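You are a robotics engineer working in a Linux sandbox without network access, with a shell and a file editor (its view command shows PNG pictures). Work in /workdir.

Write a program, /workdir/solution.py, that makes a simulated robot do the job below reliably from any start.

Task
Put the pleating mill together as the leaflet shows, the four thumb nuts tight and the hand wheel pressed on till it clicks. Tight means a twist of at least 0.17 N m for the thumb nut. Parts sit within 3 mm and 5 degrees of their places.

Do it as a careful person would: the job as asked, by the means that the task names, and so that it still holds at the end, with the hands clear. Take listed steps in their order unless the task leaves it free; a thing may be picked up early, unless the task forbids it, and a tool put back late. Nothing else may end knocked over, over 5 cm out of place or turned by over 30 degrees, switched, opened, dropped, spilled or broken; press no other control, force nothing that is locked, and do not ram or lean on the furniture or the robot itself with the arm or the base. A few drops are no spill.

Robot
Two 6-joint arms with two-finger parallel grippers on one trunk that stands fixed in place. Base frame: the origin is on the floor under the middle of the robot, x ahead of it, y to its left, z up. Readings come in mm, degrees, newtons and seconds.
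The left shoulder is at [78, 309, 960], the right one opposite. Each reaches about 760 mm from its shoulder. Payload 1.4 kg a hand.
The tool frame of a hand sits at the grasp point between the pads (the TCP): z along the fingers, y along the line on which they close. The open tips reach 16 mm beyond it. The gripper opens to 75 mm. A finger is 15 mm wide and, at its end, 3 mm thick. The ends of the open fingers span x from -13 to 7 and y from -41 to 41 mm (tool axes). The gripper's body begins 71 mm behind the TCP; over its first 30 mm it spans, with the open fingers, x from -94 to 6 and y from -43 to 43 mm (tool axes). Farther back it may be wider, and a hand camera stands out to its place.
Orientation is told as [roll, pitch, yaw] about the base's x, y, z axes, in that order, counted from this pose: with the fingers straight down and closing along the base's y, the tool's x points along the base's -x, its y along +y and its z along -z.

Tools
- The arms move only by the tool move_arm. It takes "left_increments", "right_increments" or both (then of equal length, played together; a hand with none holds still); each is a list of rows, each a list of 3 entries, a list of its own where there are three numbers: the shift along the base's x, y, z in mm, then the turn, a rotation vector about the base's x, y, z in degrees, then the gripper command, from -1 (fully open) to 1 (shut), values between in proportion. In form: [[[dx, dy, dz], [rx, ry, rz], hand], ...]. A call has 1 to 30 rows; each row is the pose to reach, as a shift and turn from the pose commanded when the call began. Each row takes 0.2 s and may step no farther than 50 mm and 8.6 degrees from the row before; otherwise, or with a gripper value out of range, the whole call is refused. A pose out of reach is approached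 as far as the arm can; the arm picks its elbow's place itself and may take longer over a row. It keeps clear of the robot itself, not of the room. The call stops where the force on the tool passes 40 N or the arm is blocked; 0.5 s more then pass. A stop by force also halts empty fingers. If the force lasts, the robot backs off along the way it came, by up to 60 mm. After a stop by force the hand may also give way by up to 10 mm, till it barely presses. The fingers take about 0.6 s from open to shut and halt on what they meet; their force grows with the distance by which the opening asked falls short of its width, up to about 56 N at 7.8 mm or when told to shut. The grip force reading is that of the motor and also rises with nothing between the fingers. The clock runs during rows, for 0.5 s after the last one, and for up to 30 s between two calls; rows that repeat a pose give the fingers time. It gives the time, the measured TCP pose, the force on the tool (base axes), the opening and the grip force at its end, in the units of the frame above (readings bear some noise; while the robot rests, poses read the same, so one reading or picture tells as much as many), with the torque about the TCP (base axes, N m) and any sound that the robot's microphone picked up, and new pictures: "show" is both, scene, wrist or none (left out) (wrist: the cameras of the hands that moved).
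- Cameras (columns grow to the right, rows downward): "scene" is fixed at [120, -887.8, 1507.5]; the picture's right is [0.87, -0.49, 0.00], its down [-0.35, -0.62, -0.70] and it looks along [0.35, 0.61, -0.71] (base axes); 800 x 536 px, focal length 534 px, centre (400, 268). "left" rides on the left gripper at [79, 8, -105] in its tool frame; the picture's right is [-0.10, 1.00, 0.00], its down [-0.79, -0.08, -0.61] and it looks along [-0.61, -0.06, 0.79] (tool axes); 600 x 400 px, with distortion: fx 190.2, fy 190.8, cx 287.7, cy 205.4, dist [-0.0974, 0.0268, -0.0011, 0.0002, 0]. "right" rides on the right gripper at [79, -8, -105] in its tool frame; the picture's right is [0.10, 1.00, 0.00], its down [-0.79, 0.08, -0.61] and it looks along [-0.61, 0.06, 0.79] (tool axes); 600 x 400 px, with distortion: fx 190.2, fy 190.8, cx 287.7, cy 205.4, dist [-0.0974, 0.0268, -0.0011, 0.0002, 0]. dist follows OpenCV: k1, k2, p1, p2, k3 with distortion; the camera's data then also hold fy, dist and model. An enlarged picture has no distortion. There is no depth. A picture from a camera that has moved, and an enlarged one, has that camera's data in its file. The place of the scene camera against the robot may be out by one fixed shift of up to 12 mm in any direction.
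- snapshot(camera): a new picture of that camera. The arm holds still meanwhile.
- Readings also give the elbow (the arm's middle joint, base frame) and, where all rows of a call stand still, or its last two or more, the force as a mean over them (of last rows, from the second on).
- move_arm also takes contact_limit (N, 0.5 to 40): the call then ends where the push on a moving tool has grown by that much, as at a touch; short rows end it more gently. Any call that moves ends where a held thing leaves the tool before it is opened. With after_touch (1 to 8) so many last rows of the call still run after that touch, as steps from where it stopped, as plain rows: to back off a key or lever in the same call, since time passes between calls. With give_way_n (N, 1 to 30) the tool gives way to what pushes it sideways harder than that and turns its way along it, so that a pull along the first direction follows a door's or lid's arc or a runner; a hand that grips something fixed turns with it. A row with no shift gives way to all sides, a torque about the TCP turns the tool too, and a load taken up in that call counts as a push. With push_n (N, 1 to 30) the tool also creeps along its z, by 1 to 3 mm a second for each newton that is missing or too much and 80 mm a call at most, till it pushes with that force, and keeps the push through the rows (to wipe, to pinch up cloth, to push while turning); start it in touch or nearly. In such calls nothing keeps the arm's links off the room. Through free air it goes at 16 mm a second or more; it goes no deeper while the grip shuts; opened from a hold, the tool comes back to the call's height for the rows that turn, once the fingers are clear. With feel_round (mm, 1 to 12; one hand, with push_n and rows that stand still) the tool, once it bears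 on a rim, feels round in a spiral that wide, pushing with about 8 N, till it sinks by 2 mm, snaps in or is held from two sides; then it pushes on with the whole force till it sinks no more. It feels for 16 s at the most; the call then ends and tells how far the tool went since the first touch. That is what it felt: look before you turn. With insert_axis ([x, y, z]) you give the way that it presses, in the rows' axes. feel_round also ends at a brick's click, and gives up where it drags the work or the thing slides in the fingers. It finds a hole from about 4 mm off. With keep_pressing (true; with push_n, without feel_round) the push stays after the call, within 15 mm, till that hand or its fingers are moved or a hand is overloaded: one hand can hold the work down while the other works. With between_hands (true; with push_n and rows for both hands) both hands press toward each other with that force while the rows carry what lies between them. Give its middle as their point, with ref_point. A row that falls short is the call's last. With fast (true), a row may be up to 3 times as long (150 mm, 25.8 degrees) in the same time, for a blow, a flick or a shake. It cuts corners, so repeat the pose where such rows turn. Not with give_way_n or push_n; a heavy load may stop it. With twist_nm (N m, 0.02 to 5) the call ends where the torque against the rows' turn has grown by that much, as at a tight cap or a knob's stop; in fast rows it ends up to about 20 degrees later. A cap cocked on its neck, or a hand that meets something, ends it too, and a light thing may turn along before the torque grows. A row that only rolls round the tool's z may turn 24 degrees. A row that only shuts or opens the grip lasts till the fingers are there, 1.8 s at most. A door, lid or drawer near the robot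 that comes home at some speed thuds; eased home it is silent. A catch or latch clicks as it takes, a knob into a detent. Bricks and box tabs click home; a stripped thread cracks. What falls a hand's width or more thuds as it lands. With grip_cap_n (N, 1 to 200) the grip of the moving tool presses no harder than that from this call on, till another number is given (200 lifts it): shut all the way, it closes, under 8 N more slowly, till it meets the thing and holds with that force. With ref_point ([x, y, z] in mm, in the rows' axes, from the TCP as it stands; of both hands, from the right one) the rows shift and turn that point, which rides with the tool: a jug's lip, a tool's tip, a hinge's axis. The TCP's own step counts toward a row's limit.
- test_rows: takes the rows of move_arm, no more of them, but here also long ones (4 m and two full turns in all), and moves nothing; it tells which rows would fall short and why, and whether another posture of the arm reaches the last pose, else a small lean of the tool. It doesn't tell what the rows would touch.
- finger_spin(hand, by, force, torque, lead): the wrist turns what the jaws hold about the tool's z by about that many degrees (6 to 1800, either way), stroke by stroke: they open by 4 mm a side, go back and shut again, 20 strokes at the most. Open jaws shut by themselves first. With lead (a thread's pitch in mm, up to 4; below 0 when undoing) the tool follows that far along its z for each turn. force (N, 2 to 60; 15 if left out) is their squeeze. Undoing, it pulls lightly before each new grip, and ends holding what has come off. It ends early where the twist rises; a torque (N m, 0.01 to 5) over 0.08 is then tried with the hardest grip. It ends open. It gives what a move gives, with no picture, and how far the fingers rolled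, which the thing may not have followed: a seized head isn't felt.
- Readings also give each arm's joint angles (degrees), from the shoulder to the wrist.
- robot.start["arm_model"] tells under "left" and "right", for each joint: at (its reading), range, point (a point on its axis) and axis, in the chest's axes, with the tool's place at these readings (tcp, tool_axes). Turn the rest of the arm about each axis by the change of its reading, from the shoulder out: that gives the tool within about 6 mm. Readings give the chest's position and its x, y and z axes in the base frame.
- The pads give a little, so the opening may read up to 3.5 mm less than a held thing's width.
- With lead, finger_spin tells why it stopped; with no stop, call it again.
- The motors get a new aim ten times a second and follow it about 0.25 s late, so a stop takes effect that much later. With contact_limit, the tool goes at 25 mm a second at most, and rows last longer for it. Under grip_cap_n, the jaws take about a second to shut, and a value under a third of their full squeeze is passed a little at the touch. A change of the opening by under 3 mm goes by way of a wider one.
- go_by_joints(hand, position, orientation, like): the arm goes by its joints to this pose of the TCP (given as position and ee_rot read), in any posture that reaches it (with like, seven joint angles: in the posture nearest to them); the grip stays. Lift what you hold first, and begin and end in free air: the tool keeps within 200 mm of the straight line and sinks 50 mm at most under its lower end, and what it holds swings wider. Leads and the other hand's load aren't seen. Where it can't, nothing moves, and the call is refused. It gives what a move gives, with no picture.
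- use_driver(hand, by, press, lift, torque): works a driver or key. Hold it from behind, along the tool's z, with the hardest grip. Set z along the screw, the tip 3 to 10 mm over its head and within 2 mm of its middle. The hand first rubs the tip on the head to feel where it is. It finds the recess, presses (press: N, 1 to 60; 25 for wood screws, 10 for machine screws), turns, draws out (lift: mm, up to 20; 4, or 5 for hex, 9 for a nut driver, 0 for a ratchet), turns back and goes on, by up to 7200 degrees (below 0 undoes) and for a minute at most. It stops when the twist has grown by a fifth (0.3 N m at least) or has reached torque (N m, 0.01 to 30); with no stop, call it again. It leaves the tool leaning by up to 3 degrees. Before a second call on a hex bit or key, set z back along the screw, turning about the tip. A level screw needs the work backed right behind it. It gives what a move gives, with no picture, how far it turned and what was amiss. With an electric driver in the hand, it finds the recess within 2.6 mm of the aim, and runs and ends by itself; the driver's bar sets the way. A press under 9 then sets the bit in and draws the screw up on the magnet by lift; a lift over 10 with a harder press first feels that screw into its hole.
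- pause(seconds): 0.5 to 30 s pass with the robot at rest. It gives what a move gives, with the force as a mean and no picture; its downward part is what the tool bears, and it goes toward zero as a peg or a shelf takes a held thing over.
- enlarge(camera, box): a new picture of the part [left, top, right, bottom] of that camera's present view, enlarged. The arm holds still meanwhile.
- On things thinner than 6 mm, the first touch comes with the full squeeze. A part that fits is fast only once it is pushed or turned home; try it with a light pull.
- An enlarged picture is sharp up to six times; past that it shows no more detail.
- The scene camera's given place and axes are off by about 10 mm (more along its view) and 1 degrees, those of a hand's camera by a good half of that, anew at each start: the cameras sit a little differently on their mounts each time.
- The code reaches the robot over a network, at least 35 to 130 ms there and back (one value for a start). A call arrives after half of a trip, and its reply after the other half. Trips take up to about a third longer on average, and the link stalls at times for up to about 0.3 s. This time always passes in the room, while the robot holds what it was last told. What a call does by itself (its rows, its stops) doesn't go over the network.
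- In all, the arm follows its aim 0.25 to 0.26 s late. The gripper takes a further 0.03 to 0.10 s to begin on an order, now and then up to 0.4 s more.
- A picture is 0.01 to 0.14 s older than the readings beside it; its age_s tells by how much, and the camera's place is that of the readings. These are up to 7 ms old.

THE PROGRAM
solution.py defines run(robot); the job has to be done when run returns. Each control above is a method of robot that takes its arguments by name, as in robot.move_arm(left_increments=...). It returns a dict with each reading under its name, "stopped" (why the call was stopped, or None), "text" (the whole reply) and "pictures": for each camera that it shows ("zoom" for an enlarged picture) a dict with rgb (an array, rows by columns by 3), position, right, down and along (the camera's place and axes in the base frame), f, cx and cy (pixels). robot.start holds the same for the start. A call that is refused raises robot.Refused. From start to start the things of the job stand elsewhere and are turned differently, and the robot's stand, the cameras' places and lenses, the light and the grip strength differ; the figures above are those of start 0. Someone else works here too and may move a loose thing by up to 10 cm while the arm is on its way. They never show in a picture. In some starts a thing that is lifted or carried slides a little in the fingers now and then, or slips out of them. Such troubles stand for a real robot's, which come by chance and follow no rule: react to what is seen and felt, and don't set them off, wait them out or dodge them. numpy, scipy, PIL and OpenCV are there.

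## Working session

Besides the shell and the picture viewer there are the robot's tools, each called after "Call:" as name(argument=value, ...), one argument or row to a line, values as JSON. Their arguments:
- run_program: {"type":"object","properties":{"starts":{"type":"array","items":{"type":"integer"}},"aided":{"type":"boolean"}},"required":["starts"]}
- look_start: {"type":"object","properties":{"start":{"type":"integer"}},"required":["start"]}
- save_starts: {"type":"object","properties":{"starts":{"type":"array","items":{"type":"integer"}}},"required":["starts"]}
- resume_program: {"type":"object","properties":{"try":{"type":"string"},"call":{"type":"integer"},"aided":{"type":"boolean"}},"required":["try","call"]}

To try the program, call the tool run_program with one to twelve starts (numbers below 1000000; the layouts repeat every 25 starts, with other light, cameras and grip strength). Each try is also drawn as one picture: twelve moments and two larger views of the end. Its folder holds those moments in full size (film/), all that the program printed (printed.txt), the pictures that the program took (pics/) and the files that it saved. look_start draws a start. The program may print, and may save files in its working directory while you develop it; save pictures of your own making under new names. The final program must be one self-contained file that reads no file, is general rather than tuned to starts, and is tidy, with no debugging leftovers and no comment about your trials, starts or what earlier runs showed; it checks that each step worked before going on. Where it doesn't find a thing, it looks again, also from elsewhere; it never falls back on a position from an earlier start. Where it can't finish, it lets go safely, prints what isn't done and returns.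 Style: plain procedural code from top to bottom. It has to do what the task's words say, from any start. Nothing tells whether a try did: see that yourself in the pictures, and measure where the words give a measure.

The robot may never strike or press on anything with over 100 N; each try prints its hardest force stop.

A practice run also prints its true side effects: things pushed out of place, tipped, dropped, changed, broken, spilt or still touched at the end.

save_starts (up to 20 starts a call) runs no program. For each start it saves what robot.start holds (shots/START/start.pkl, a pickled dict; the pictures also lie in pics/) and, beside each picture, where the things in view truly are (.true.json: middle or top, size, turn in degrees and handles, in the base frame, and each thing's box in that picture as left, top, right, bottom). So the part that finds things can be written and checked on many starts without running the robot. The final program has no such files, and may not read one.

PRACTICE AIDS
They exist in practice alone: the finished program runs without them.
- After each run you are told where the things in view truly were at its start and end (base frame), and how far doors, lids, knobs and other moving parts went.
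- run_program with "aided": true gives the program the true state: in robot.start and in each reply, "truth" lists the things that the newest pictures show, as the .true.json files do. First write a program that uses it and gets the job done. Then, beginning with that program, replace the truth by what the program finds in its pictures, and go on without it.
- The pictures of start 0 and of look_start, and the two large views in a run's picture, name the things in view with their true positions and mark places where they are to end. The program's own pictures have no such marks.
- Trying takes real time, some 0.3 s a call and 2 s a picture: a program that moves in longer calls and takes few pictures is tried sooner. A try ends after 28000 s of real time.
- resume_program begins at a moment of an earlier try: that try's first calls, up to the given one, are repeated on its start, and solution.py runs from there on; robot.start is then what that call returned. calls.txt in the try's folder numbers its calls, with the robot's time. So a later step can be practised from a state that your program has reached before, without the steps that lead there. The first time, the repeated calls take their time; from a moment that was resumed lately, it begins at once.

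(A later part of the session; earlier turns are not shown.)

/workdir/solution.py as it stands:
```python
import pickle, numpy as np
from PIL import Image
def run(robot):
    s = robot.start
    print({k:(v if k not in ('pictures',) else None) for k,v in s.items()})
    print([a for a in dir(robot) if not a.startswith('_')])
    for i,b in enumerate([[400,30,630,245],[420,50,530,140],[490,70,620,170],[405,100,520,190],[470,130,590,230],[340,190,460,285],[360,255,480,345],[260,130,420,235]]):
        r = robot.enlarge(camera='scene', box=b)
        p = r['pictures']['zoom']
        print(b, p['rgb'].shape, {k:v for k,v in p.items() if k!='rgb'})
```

View /workdir/pics/m1.png

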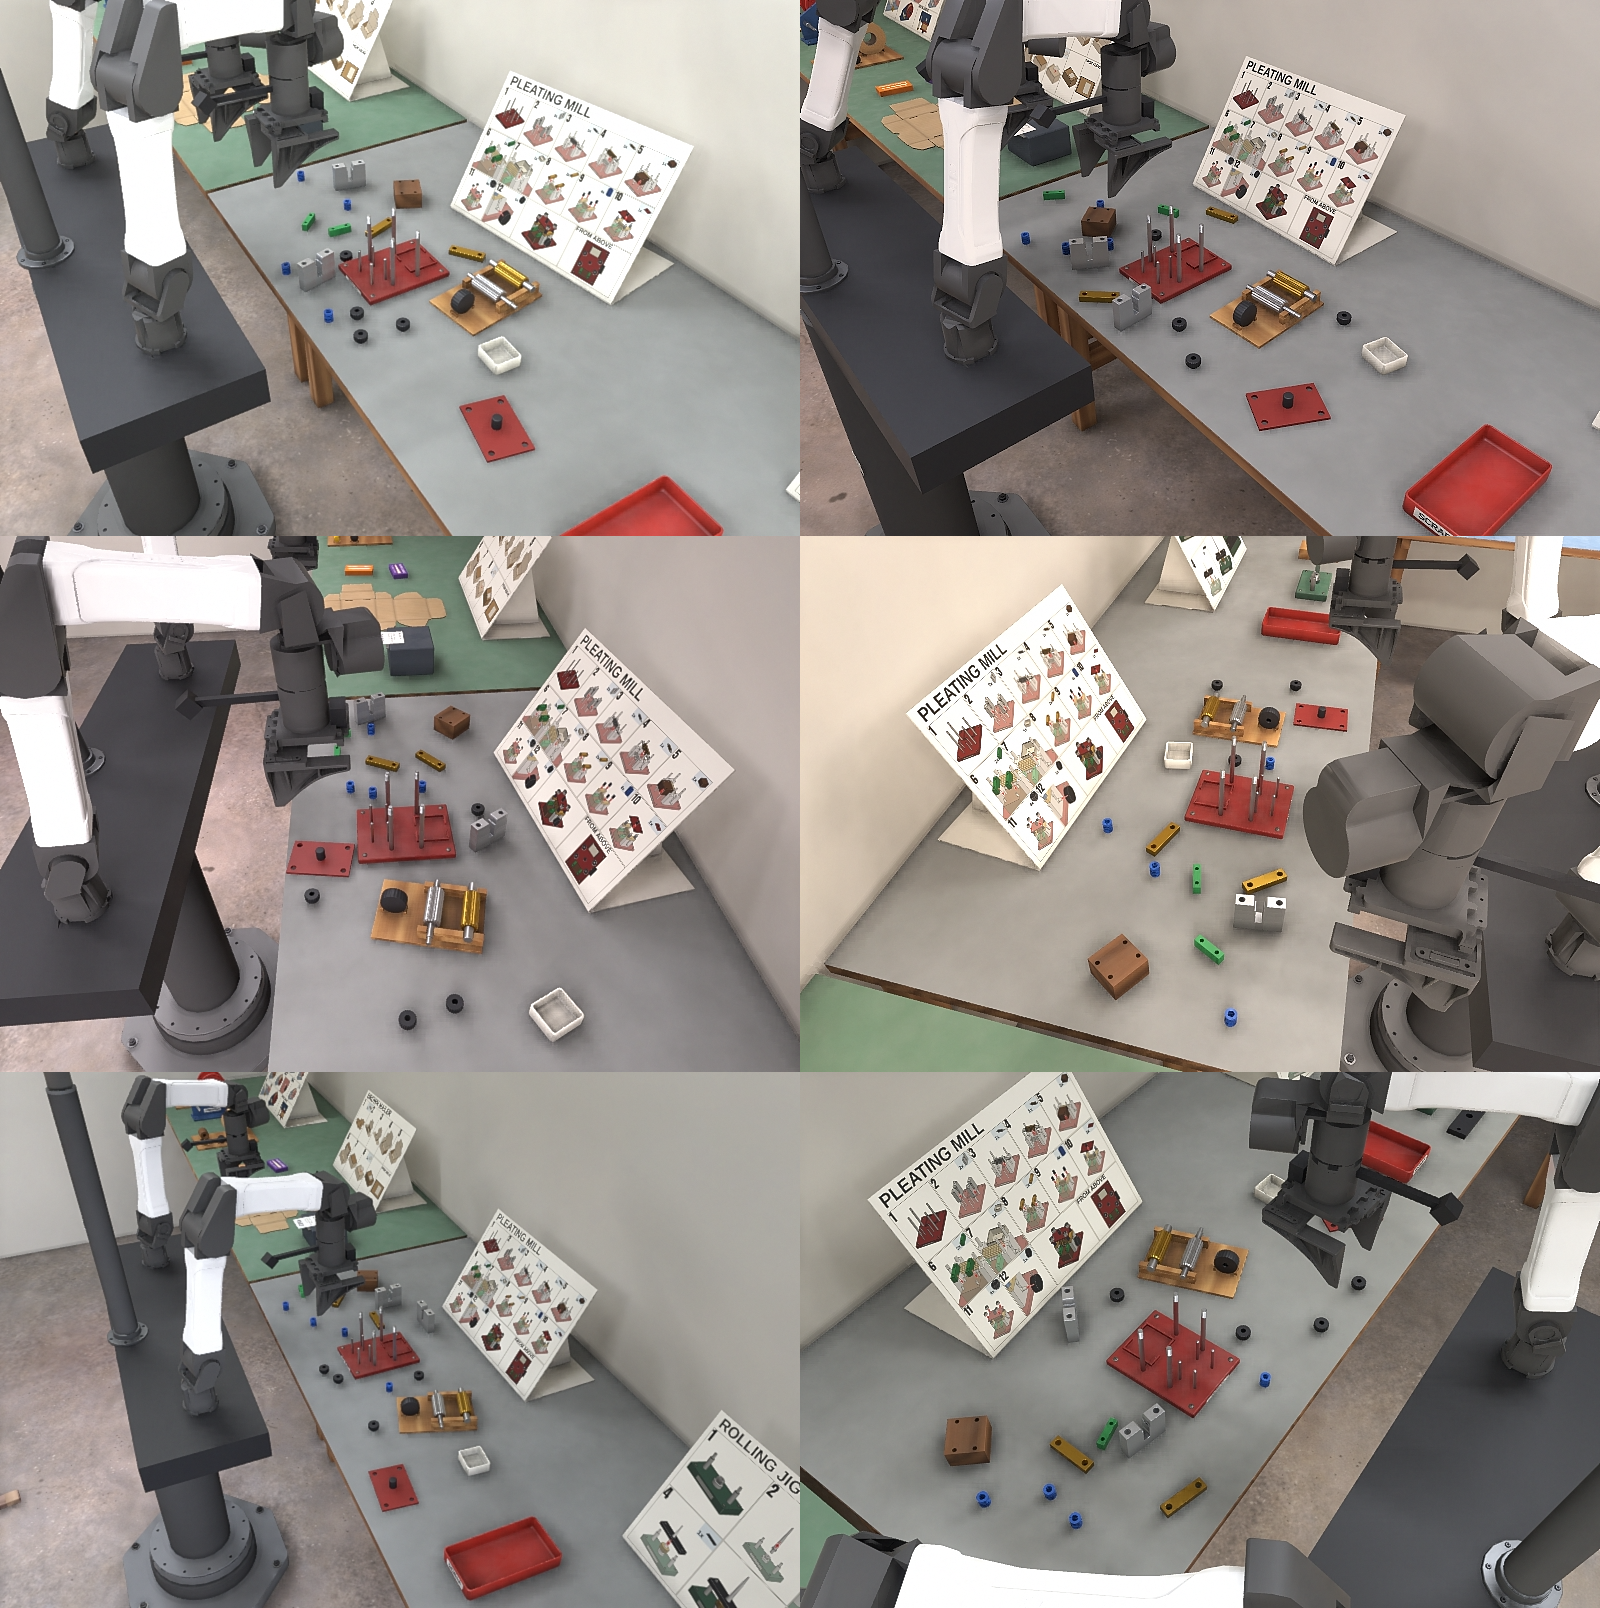

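```bash
cd /workdir; cat > ls_truth.py <<'E'
import json,pickle,sys
for i in range(12):
    T={}
    for c in ['scene','left','right']:
        for t in json.load(open(f'shots/{i}/pics/000_{c}.true.json'))['things']:
            T[(t['name'],tuple(t['centre']))]=t
    s=pickle.load(open(f'shots/{i}/start.pkl','rb'))
    print(i,'chest',s['chest position'],'L',s['left_position'],'R',s['right_position'],'cam',s['pictures']['scene']['position'],s['pictures']['scene']['f'])
    print('   ',' '.join(f"{k[0].split()[-1][:5]}({k[1][0]:.0f},{k[1][1]:.0f},{k[1][2]:.0f};{t['yaw']:.0f})" for k,t in sorted(T.items())))
E
python3 ls_truth.py; python3 -c "
from PIL import Image
print(Image.open('runs/001_start0/film.png').size, Image.open('runs/001_start0/film/00_0s.png').size)"; cat runs/001_start0/calls.txt; python3 -c "import sys; print(sys.version)"; python3 -c "
import pkgutil; print([m.name for m in pkgutil.iter_modules() if 'site-packages' in str(m.module_finder)])"
```

```text
0 chest [0.0, -0.1, 960.0] L [277.1, 439.1, 984.2] R [296.1, -150.0, 986.1] cam [ 120.  -887.8 1507.5] 533.6
    rolle(557,-366,745;-21) tray(523,-493,731;77) sprin(386,17,730;-152) sprin(403,99,730;-146) sprin(427,-217,730;162) sprin(453,198,730;54) block(630,142,738;72) wheel(445,-323,747;91) bar(405,146,726;-106) bar(534,195,726;101) guide(496,-46,728;127) guide(538,26,728;81) cheek(637,-11,749;-7) cheek(667,-287,749;-125) rolle(501,-353,743;-16) plate(452,-626,732;-73)
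1 chest [-0.1, -0.0, 959.9] L [268.2, 52.3, 987.2] R [282.8, -178.4, 1011.0] cam [  -32.7 -1145.1  1571.4] 736.3
    rolle(669,-325,745;9) tray(535,-470,731;-92) sprin(332,-77,730;60) sprin(341,-240,730;-82) sprin(497,224,730;-172) sprin(532,62,730;-128) block(657,24,738;-115) wheel(550,-342,747;120) bar(552,-43,726;108) bar(653,-207,726;-144) guide(435,48,728;134) guide(477,-11,728;-95) cheek(370,-134,749;102) cheek(578,142,749;-101) rolle(614,-340,743;14) plate(447,-583,732;-103)
2 chest [-0.1, 0.1, 959.9] L [273.4, 27.0, 988.9] R [333.7, -211.0, 986.8] cam [ -181.  -1075.9  1522.6] 736.3
    rolle(612,-373,745;4) tray(602,-589,731;78) sprin(340,88,730;-164) sprin(382,5,730;175) sprin(455,-36,730;98) sprin(527,102,730;115) block(479,35,738;-139) wheel(493,-382,747;115) bar(346,-162,726;47) bar(703,-88,726;16) guide(477,208,728;-123) guide(626,-6,728;20) cheek(357,-249,749;-86) cheek(393,-62,749;60) rolle(556,-385,743;9) plate(410,-562,732;-28)
3 chest [-0.0, -0.1, 960.0] L [271.8, 444.7, 982.6] R [331.4, -214.6, 986.5] cam [ 439.  -801.6 1470.2] 573.2
    rolle(591,-275,745;-14) tray(681,-443,731;26) sprin(410,49,730;127) sprin(453,28,730;-8) sprin(458,236,730;178) sprin(550,37,730;26) block(636,236,738;-138) wheel(475,-246,747;98) bar(476,121,726;63) bar(576,121,726;-140) guide(383,156,728;178) guide(390,231,728;-87) cheek(458,289,749;-67) cheek(650,-109,749;121) rolle(534,-268,743;-9) plate(356,-126,732;-9)
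4 chest [0.1, -0.1, 960.0] L [257.7, 464.7, 1025.4] R [313.3, -115.3, 987.0] cam [ 397.3  778.8 1464.7] 604.8
    rolle(616,-211,745;1) tray(644,-71,731;102) sprin(436,413,730;-149) sprin(473,-93,730;159) sprin(603,205,730;70) sprin(708,136,730;-22) block(596,384,738;58) wheel(496,-212,747;112) bar(433,182,726;129) bar(610,137,726;160) guide(487,322,728;-118) guide(536,205,728;15) cheek(360,14,749;106) cheek(430,259,749;-82) rolle(559,-219,743;6) plate(397,-276,732;-177)
5 chest [-0.0, 0.0, 960.1] L [288.8, 420.8, 984.7] R [329.3, -217.7, 986.6] cam [  -25.  -1474.6  1839.1] 736.3
    rolle(603,-398,745;-19) tray(551,-547,731;85) sprin(354,160,730;-179) sprin(399,60,730;-59) sprin(459,-15,730;-176) sprin(481,-260,730;101) block(597,181,738;-24) wheel(490,-358,747;92) bar(499,143,726;-38) bar(556,7,726;-1) guide(416,218,728;173) guide(515,249,728;-26) cheek(614,68,749;91) cheek(666,-57,749;-180) rolle(547,-386,743;-14) plate(373,-540,732;-97)
6 chest [0.0, -0.0, 960.1] L [272.5, 448.1, 1024.0] R [293.4, -158.1, 1031.1] cam [  98.6  439.6 1688.7] 736.3
    rolle(659,-249,745;20) tray(585,-503,731;-94) sprin(368,-134,730;125) sprin(454,210,730;29) sprin(510,199,730;112) sprin(577,261,730;164) block(655,210,738;-48) wheel(547,-290,747;132) bar(356,96,726;164) bar(526,136,726;88) guide(351,258,728;-85) guide(505,81,728;-167) cheek(458,56,749;167) cheek(684,-45,749;-135) rolle(608,-275,743;25) plate(445,-546,732;53)
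7 chest [0.1, -0.0, 960.1] L [267.0, 452.4, 984.4] R [290.0, -165.2, 1010.3] cam [ 285.8 -747.4 1563.5] 558.6
    rolle(608,-298,745;-17) tray(381,-361,731;89) sprin(344,-187,730;-9) sprin(400,234,730;161) sprin(513,107,730;-133) sprin(571,156,730;100) block(627,280,738;32) wheel(494,-262,747;94) bar(672,-146,726;-125) bar(692,8,726;-156) guide(362,163,728;-15) guide(656,173,728;-105) cheek(457,212,749;-153) cheek(605,-54,749;-9) rolle(552,-288,743;-12) plate(600,-473,732;96)
8 chest [-0.0, -0.1, 960.0] L [258.8, 82.2, 987.4] R [281.2, -178.9, 1023.8] cam [  17.1 -717.5 1422. ] 602.7
    rolle(649,-325,745;-10) tray(590,-469,731;10) sprin(335,-133,730;125) sprin(444,-208,730;57) sprin(584,87,730;-136) sprin(648,3,730;160) block(598,155,738;-78) wheel(531,-304,747;101) bar(336,169,726;-177) bar(403,226,726;118) guide(355,296,728;14) guide(518,261,728;170) cheek(403,87,749;39) cheek(675,-70,749;27) rolle(591,-322,743;-5) plate(373,-405,732;-116)
9 chest [0.0, 0.1, 960.1] L [313.3, 111.7, 987.2] R [291.8, -161.8, 986.7] cam [ 305.4  805.8 1147.4] 615.5
    rolle(581,-294,745;16) tray(400,-495,731;-158) sprin(340,59,730;118) sprin(405,289,730;-113) sprin(440,291,730;-154) sprin(648,-25,730;39) block(671,187,738;-1) wheel(465,-327,747;127) bar(489,141,726;-157) bar(539,342,726;-97) guide(545,226,728;-96) guide(661,40,728;66) cheek(398,153,749;-169) cheek(687,-149,749;-111) rolle(528,-317,743;21) plate(353,-325,732;100)
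10 chest [-0.1, -0.1, 960.0] L [296.3, 151.4, 1028.9] R [297.6, -150.5, 986.8] cam [ 306.2 -209.3 1764.4] 612.7
    rolle(506,-234,745;2) tray(673,-155,731;5) sprin(353,72,730;123) sprin(378,-127,730;169) sprin(542,106,730;-64) sprin(566,183,730;-19) block(664,174,738;-104) wheel(386,-239,747;114) bar(465,284,726;-59) bar(663,86,726;177) guide(432,215,728;145) guide(453,110,728;-164) cheek(380,146,749;167) cheek(403,16,749;-71) rolle(449,-244,743;7) plate(542,-418,732;110)
11 chest [0.0, 0.0, 960.0] L [298.2, 148.9, 1012.2] R [266.6, -453.1, 987.1] cam [ 388.7 -920.  1430.6] 514.3
    rolle(599,-347,745;2) tray(523,-244,731;96) sprin(392,88,730;-100) sprin(437,-145,730;-46) sprin(514,132,730;-119) sprin(584,134,730;-165) block(486,269,738;30) wheel(479,-351,747;113) bar(439,147,726;62) bar(631,53,726;-10) guide(422,50,728;109) guide(618,213,728;-138) cheek(560,31,749;-16) cheek(710,178,749;22) rolle(542,-357,743;7) plate(541,-576,732;-10)
(1280, 1000) (640, 400)
1 0.1 s enlarge
2 0.1 s enlarge
3 0.2 s enlarge
4 0.2 s enlarge
5 0.3 s enlarge
6 0.3 s enlarge
7 0.4 s enlarge
8 0.5 s enlarge
3.13.15 (main, Aug  5 2026, 12:25:43) [GCC 15.3.0]
['OpenGL', 'PIL', 'absl', 'etils', 'fsspec', 'glfw', 'importlib_resources', 'mujoco', 'numpy', 'scipy', 'typing_extensions', 'zipp']
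```

View /workdir/runs/001_start0/film.png

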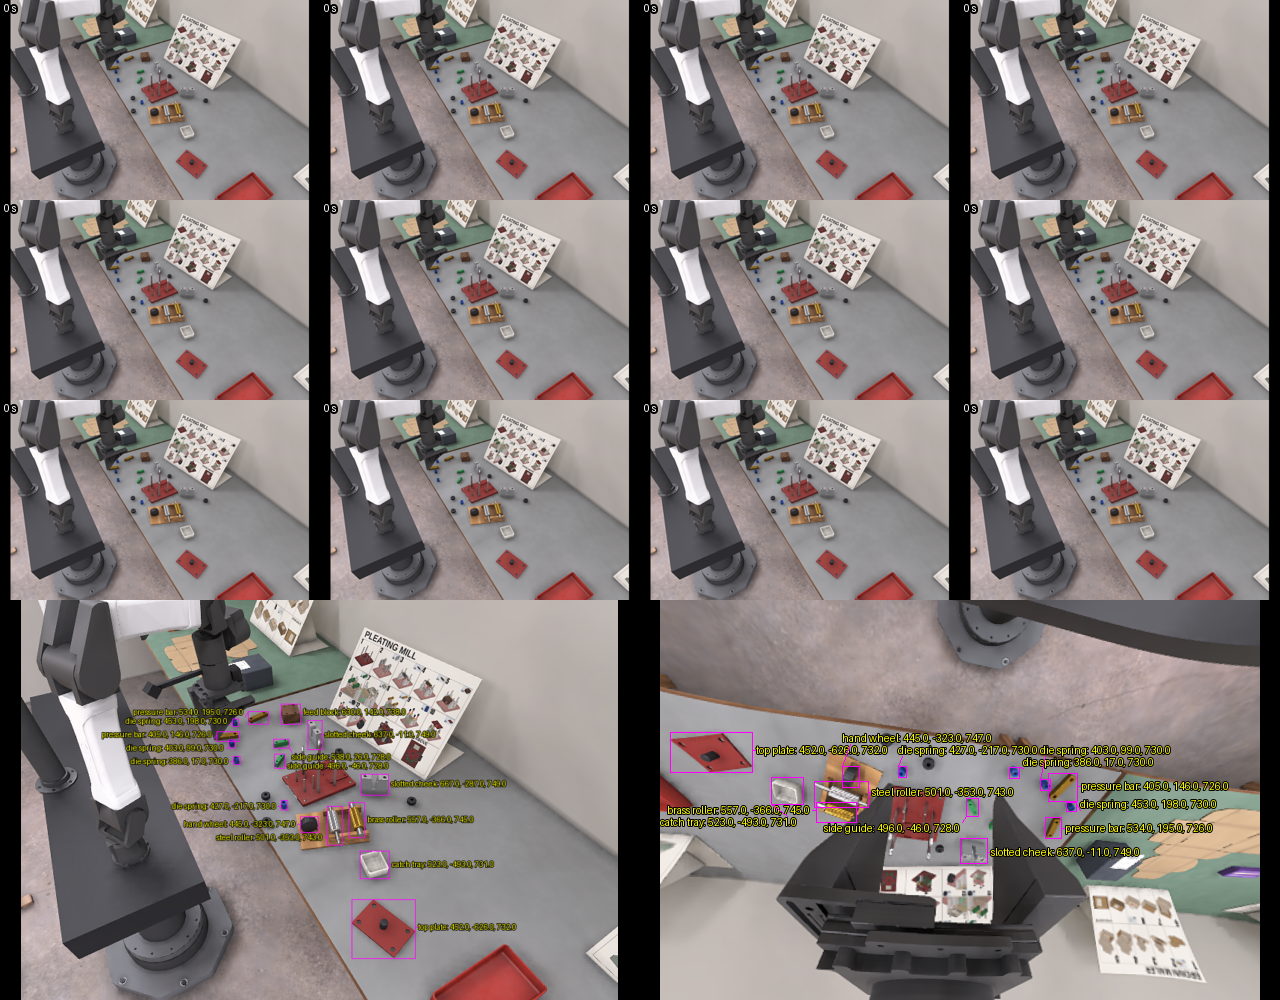

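```bash
mkdir -p /workdir/dev; cd /workdir/dev; cat > kin0.py <<'E'
import pickle, numpy as np
from scipy.spatial.transform import Rotation as Rot
np.set_printoptions(precision=2,suppress=True,linewidth=200)
def fk(m,q):
    R=np.eye(3); t=np.zeros(3); pts=[];axs=[]
    for a,p,ax,qq in zip(m['at'],m['point'],m['axis'],q):
        p=np.array(p);ax=np.array(ax)
        pts.append(R@p+t); axs.append(R@ax)
        if np.linalg.norm(ax)<.5: continue
        Q=Rot.from_rotvec(ax/np.linalg.norm(ax)*np.radians(qq-a)).as_matrix()
        t=t+R@(p-Q@p); R=R@Q
    return R@np.array(m['tcp'])+t, R@np.array(m['tool_axes']).T, np.array(pts), np.array(axs)
for i in (0,1,5,9):
    s=pickle.load(open(f'../shots/{i}/start.pkl','rb'))
    for h in ('left','right'):
        p,R,P,A=fk(s['arm_model'][h],[0,0,0,90,90,90,0])
        print(i,h,p); 
        if i==0: print(R); print(P); print(A)
E
python3 kin0.py
cat > base0.py <<'E'
import pickle, numpy as np, cv2
for i in range(12):
    s=pickle.load(open(f'../shots/{i}/start.pkl','rb'))
    c=s['pictures']['scene']
    xs=np.arange(250,850,1.);ys=np.arange(-750,450,1.)
    X,Y=np.meshgrid(xs,ys,indexing='ij')
    P=np.stack([X,Y,0*X+728],-1)-c['position']
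    u=c['cx']+c['f']*(P@c['right'])/(P@c['along']);v=c['cy']+c['f']*(P@c['down'])/(P@c['along'])
    o=cv2.remap(c['rgb'],u.astype('f4'),v.astype('f4'),cv2.INTER_LINEAR).astype(float)
    m=((o[...,0]>1.6*o[...,1])&(o[...,0]>1.5*o[...,2])&(o[...,0]>60)&(o[...,1]<1.3*o[...,2])).astype('u1')
    m=cv2.morphologyEx(m,cv2.MORPH_CLOSE,np.ones((15,15)))
    out=[]
    for k in cv2.findContours(m,cv2.RETR_EXTERNAL,cv2.CHAIN_APPROX_NONE)[0]:
        if cv2.contourArea(k)>12000:
            (a,b),(w,h),an=cv2.minAreaRect(k)
            x,y=250+b,-750+a
            out.append((round(x),round(y),round(w),round(h),round(an),'rR',round(np.hypot(x-60,y+300)),'rL',round(np.hypot(x-60,y-300))))
    print(i,out)
E
python3 base0.py
```

```text
0 left [280.98 300.05  83.7 ]
[[-1. -0.  0.]
 [-0.  1. -0.]
 [-0. -0. -1.]]
[[ 60.   300.   -40.9 ]
 [ 79.99 300.01  -0.  ]
 [ 79.99 300.01  -0.  ]
 [ 79.95 299.97 264.02]
 [325.04 299.98 324.05]
 [364.51 300.04 250.02]
 [325.   300.03 214.74]]
[[ 0.  0. -1.]
 [-0.  1.  0.]
 [ 0.  0.  0.]
 [-0.  1.  0.]
 [-0.  1.  0.]
 [ 1.  0.  0.]
 [-0.  0.  1.]]
0 right [ 281.01 -299.94   83.67]
[[-1. -0. -0.]
 [-0.  1.  0.]
 [ 0.  0. -1.]]
[[  60.   -300.    -40.9 ]
 [  80.   -299.93   -0.  ]
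 [  80.   -299.93   -0.  ]
 [  79.96 -299.95  264.03]
 [ 325.05 -299.95  324.04]
 [ 364.53 -299.98  249.99]
 [ 324.98 -299.99  214.73]]
[[ 0.  0.  1.]
 [-0.  1.  0.]
 [ 0.  0.  0.]
 [-0.  1. -0.]
 [-0.  1.  0.]
 [-1. -0.  0.]
 [-0.  0. -1.]]
1 left [280.95 299.98  83.74]
1 right [ 281.   -299.98   83.66]
5 left [280.95 299.99  83.69]
5 right [ 281.04 -299.98   83.73]
9 left [280.96 300.    83.71]
9 right [ 281.   -299.98   83.72]
0 [(536, -137, 176, 162, 90, 'rR', 503, 'rL', 646)]
1 [(518, -169, 175, 142, 90, 'rR', 477, 'rL', 656)]
2 [(540, -146, 144, 181, 0, 'rR', 504, 'rL', 655)]
3 [(450, -141, 314, 191, 59, 'rR', 421, 'rL', 589)]
4 [(515, -14, 190, 172, 1, 'rR', 538, 'rL', 553), (492, -670, 199, 161, 90, 'rR', 569, 'rL', 1062)]
5 [(476, -146, 168, 133, 90, 'rR', 443, 'rL', 610)]
6 [(534, -113, 176, 168, 90, 'rR', 510, 'rL', 629)]
7 [(521, -72, 172, 162, 90, 'rR', 514, 'rL', 592)]
8 [(506, -55, 177, 184, 89, 'rR', 509, 'rL', 570)]
9 [(508, -106, 179, 165, 90, 'rR', 488, 'rL', 605)]
10 []
11 [(560, -100, 174, 173, 90, 'rR', 538, 'rL', 641)]
```

```bash
cd /workdir; cat > dev/lib0.py <<'E'
import pickle, time, numpy as np
from scipy.spatial.transform import Rotation as Rot
np.set_printoptions(precision=2,suppress=True,linewidth=200)
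DOWN=np.diag([-1.,1,-1])
def rv(v): return Rot.from_rotvec(np.radians(v)).as_matrix()
def torv(R): return np.degrees(Rot.from_matrix(R).as_rotvec())
def ee(r,h): return np.array(r[h+'_position'],float), Rot.from_euler('xyz',r[h+'_ee_rot'],degrees=True).as_matrix()@DOWN
def tool(yaw,tilt,roll=0): return rv([0,0,yaw])@rv([0,-tilt,0])@rv([roll,0,0])@DOWN
C={}
def init(robot):
    for h in ('left','right'):
        p,R=ee(robot.start,h); C[h]=[p,R,-1.]
def go(robot,h,p,R,g=None,step=40,hold=0,**kw):
    p=np.array(p,float); p0,R0,g0=C[h]; g=g0 if g is None else g
    d=p-p0; w=torv(R@R0.T)
    n=max(1,int(np.ceil(max(np.linalg.norm(d)/step,np.linalg.norm(w)/8))))
    rows=[[list(d*(i+1)/n),list(w*(i+1)/n),g] for i in range(n)]
    rows+=[rows[-1]]*hold
    t=time.time()
    r=robot.move_arm(**{h+'_increments':rows},**kw)
    r['wall']=time.time()-t
    C[h]=[p,R,g]
    return r
def rep(r,h,tag=''):
    p,R=ee(r,h)
    print(tag,'t',r['t'],'wall %.2f'%r.get('wall',0),'p',p,'err',p-C[h][0],'rerr',torv(R@C[h][1].T),'F',r[h+'_force'],'T',r[h+'_wrist_torque'],'g',r[h+'_grip_width'],r[h+'_grasp_force'],r['stopped'])
E
cat dev/lib0.py > solution.py; cat >> solution.py <<'E'
def run(robot):
    init(robot); h='right'
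    r=go(robot,h,[430,-150,930],tool(0,0),show='wrist'); rep(r,h); print(r['text']); print(r.keys())
    t=time.time(); z=robot.enlarge(camera=h,box=[200,150,400,284]); print('enl',time.time()-t, z['text'], z['pictures']['zoom']['rgb'].shape,{k:v for k,v in z['pictures']['zoom'].items() if k!='rgb'})
    r=go(robot,h,[490,-150,880],tool(0,25),show='both'); rep(r,h); print(r['right_joint angles'])
    z=robot.enlarge(camera=h,box=[188,140,388,274])
    z=robot.enlarge(camera='scene',box=[240,60,480,260])
    for k in range(3):
        r=robot.pause(seconds=1); rep(r,h,'pause')
    for ax in range(3):
        for s in [1]*6+[-1]*12+[1]*6:
            d=np.zeros(3); d[ax]=s
            r=go(robot,h,C[h][0]+d,C[h][1]); rep(r,h,f'ax{ax} {s}')
    for d in ([20,0,0],[-20,0,0],[0,20,0],[0,-20,0],[0,0,20],[0,0,-20]):
        r=go(robot,h,C[h][0]+d,C[h][1]); rep(r,h,str(d))
        r=robot.pause(seconds=1); rep(r,h,'pause')
    t=time.time(); r=robot.pause(seconds=20); print('pause20',time.time()-t); rep(r,h)
    print(robot.test_rows(right_increments=[[[200,0,0],[0,0,0],-1]]))
E
```

```text
(no output)
```

Call:
run_program(
  starts=[0],
)

```text
start 0: the program ran to its end; ended at 96 s after 94 calls; force stops 0; side effects: none; picture: runs/003_start0/film.png
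truly, at the start (base frame, mm): steel roller middle [501.0, -353.0, 743.0], turned -16.0 degrees; brass roller middle [557.0, -366.0, 745.0], turned -21.0 degrees; slotted cheek middle [637.0, -11.0, 749.0], turned -7.0 degrees; pressure bar middle [405.0, 146.0, 726.0], turned -106.0 degrees; side guide middle [538.0, 26.0, 728.0], turned 81.0 degrees; slotted cheek middle [667.0, -287.0, 749.0], turned -125.0 degrees; pressure bar middle [534.0, 195.0, 726.0], turned 101.0 degrees; side guide middle [496.0, -46.0, 728.0], turned 127.0 degrees; feed block middle [630.0, 142.0, 738.0], turned 72.0 degrees; catch tray middle [523.0, -493.0, 731.0], turned 77.0 degrees; top plate middle [452.0, -626.0, 732.0], turned -73.0 degrees; die spring middle [386.0, 17.0, 730.0], turned -152.0 degrees; die spring middle [403.0, 99.0, 730.0], turned -146.0 degrees; die spring middle [427.0, -217.0, 730.0], turned 162.0 degrees; die spring middle [453.0, 198.0, 730.0], turned 54.0 degrees; hand wheel middle [445.0, -323.0, 747.0], turned 91.0 degrees
truly, at the end (base frame, mm): steel roller middle [501.0, -353.0, 743.0], turned -16.0 degrees; brass roller middle [557.0, -366.0, 745.0], turned -21.0 degrees; slotted cheek middle [637.0, -11.0, 749.0], turned -7.0 degrees; pressure bar middle [405.0, 146.0, 726.0], turned -106.0 degrees; side guide middle [538.0, 26.0, 728.0], turned 81.0 degrees; slotted cheek middle [667.0, -287.0, 749.0], turned -125.0 degrees; pressure bar middle [534.0, 195.0, 726.0], turned 101.0 degrees; side guide middle [496.0, -46.0, 728.0], turned 127.0 degrees; feed block middle [630.0, 142.0, 738.0], turned 72.0 degrees; catch tray middle [523.0, -493.0, 731.0], turned 77.0 degrees; top plate middle [452.0, -626.0, 732.0], turned -73.0 degrees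; die spring middle [386.0, 17.0, 730.0], turned -152.0 degrees; die spring middle [403.0, 99.0, 730.0], turned -146.0 degrees; die spring middle [427.0, -217.0, 730.0], turned 162.0 degrees; die spring middle [453.0, 198.0, 730.0], turned 54.0 degrees; hand wheel middle [445.0, -323.0, 747.0], turned 91.0 degrees
4] rerr [-0.  -0.1 -0.1] F [-7.1, -2.4, -1.5] T [0.03, -0.1, -0.02] g 75.2 0.1 None
pause t 64.0 wall 0.00 p [ 509.7 -149.   881.2] err [-0.3  1.   1.2] rerr [-0.  -0.1 -0.1] F [-1.7, -0.6, 0.4] T [0.0, -0.01, 0.02] g 75.2 0.0 None
[-20, 0, 0] t 64.8 wall 0.69 p [ 489.9 -151.4  877.6] err [-0.1 -1.4 -2.4] rerr [-0.18  0.6  -0.08] F [5.0, 1.6, 1.0] T [-0.02, 0.04, 0.05] g 75.2 0.1 None
pause t 66.3 wall 0.00 p [ 489.8 -151.5  877.2] err [-0.2 -1.5 -2.8] rerr [-0.18  0.6  -0.08] F [2.0, 0.3, -0.4] T [0.01, 0.03, 0.03] g 75.2 0.0 None
[0, 20, 0] t 67.0 wall 1.41 p [ 490.3 -130.1  881.9] err [ 0.3 -0.1  1.9] rerr [ 0.18 -0.2   0.08] F [-4.7, -3.4, 0.6] T [0.06, 0.02, 0.05] g 75.2 0.0 None
pause t 68.6 wall 0.00 p [ 490.4 -130.4  882. ] err [ 0.4 -0.4  2. ] rerr [ 0.18 -0.2   0.08] F [-1.4, -0.5, -0.4] T [0.04, -0.02, 0.01] g 75.2 0.1 None
[0, -20, 0] t 69.3 wall 0.84 p [ 489.2 -149.3  876.9] err [-0.8  0.7 -3.1] rerr [-0.36  0.6  -0.17] F [5.1, 2.9, 0.1] T [-0.03, 0.02, -0.04] g 75.2 0.1 None
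pause t 70.9 wall 0.00 p [ 489.1 -149.3  876.6] err [-0.9  0.7 -3.4] rerr [-0.45  0.7  -0.21] F [2.7, 0.6, -0.8] T [0.02, 0.06, -0.01] g 75.2 0.1 None
[0, 0, 20] t 71.6 wall 0.67 p [ 489.3 -150.4  897.4] err [-0.7 -0.4 -2.6] rerr [-0.27  0.3  -0.13] F [-2.7, -0.8, -2.5] T [0.02, -0.08, -0.02] g 75.2 0.0 None
pause t 73.2 wall 0.00 p [ 489.2 -150.   897.3] err [-0.8  0.  -2.7] rerr [-0.36  0.3  -0.17] F [-0.1, 0.6, -1.0] T [0.02, -0.05, -0.03] g 75.2 0.0 None
[0, 0, -20] t 73.9 wall 0.82 p [ 491.  -149.7  883.4] err [1.  0.3 3.4] rerr [-0.09 -0.3  -0.14] F [4.8, 2.3, 1.9] T [-0.04, 0.07, -0.02] g 75.2 0.1 None
pause t 75.4 wall 0.00 p [ 490.5 -149.3  882.9] err [0.5 0.7 2.9] rerr [-0.09 -0.2  -0.14] F [0.6, -0.1, 0.7] T [-0.02, -0.03, -0.03] g 75.2 0.0 None
pause20 14.462370872497559
 t 96.0 wall 0.00 p [ 490.3 -149.4  882.4] err [0.3 0.6 2.4] rerr [-0.18 -0.1  -0.08] F [-0.4, 0.2, 0.9] T [-0.02, 0.03, -0.03] g 75.2 0.2 None
{'stopped': None, 'text': "right hand would fall short: row 1 (row 1: the arm can't take that pose from this posture; short by 79.0 mm and 0.0 degrees; no clear posture reaches the last pose from here; it does with the tool turned by [0.0, -30.0, 0.0] degrees about the base axes)", 'right hand would fall short': "row 1 (row 1: the arm can't take that pose from this posture; short by 79.0 mm and 0.0 degrees; no clear posture reaches the last pose from here; it does with the tool turned by [0.0, -30.0, 0.0] degrees about the base axes)", 'pictures': {}}
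```

```bash
cd /workdir; cat runs/002_start0/printed.txt; ls runs/002_start0/pics
```

```text
cat: runs/002_start0/printed.txt: No such file or directory
ls: cannot access 'runs/002_start0/pics': No such file or directory
```

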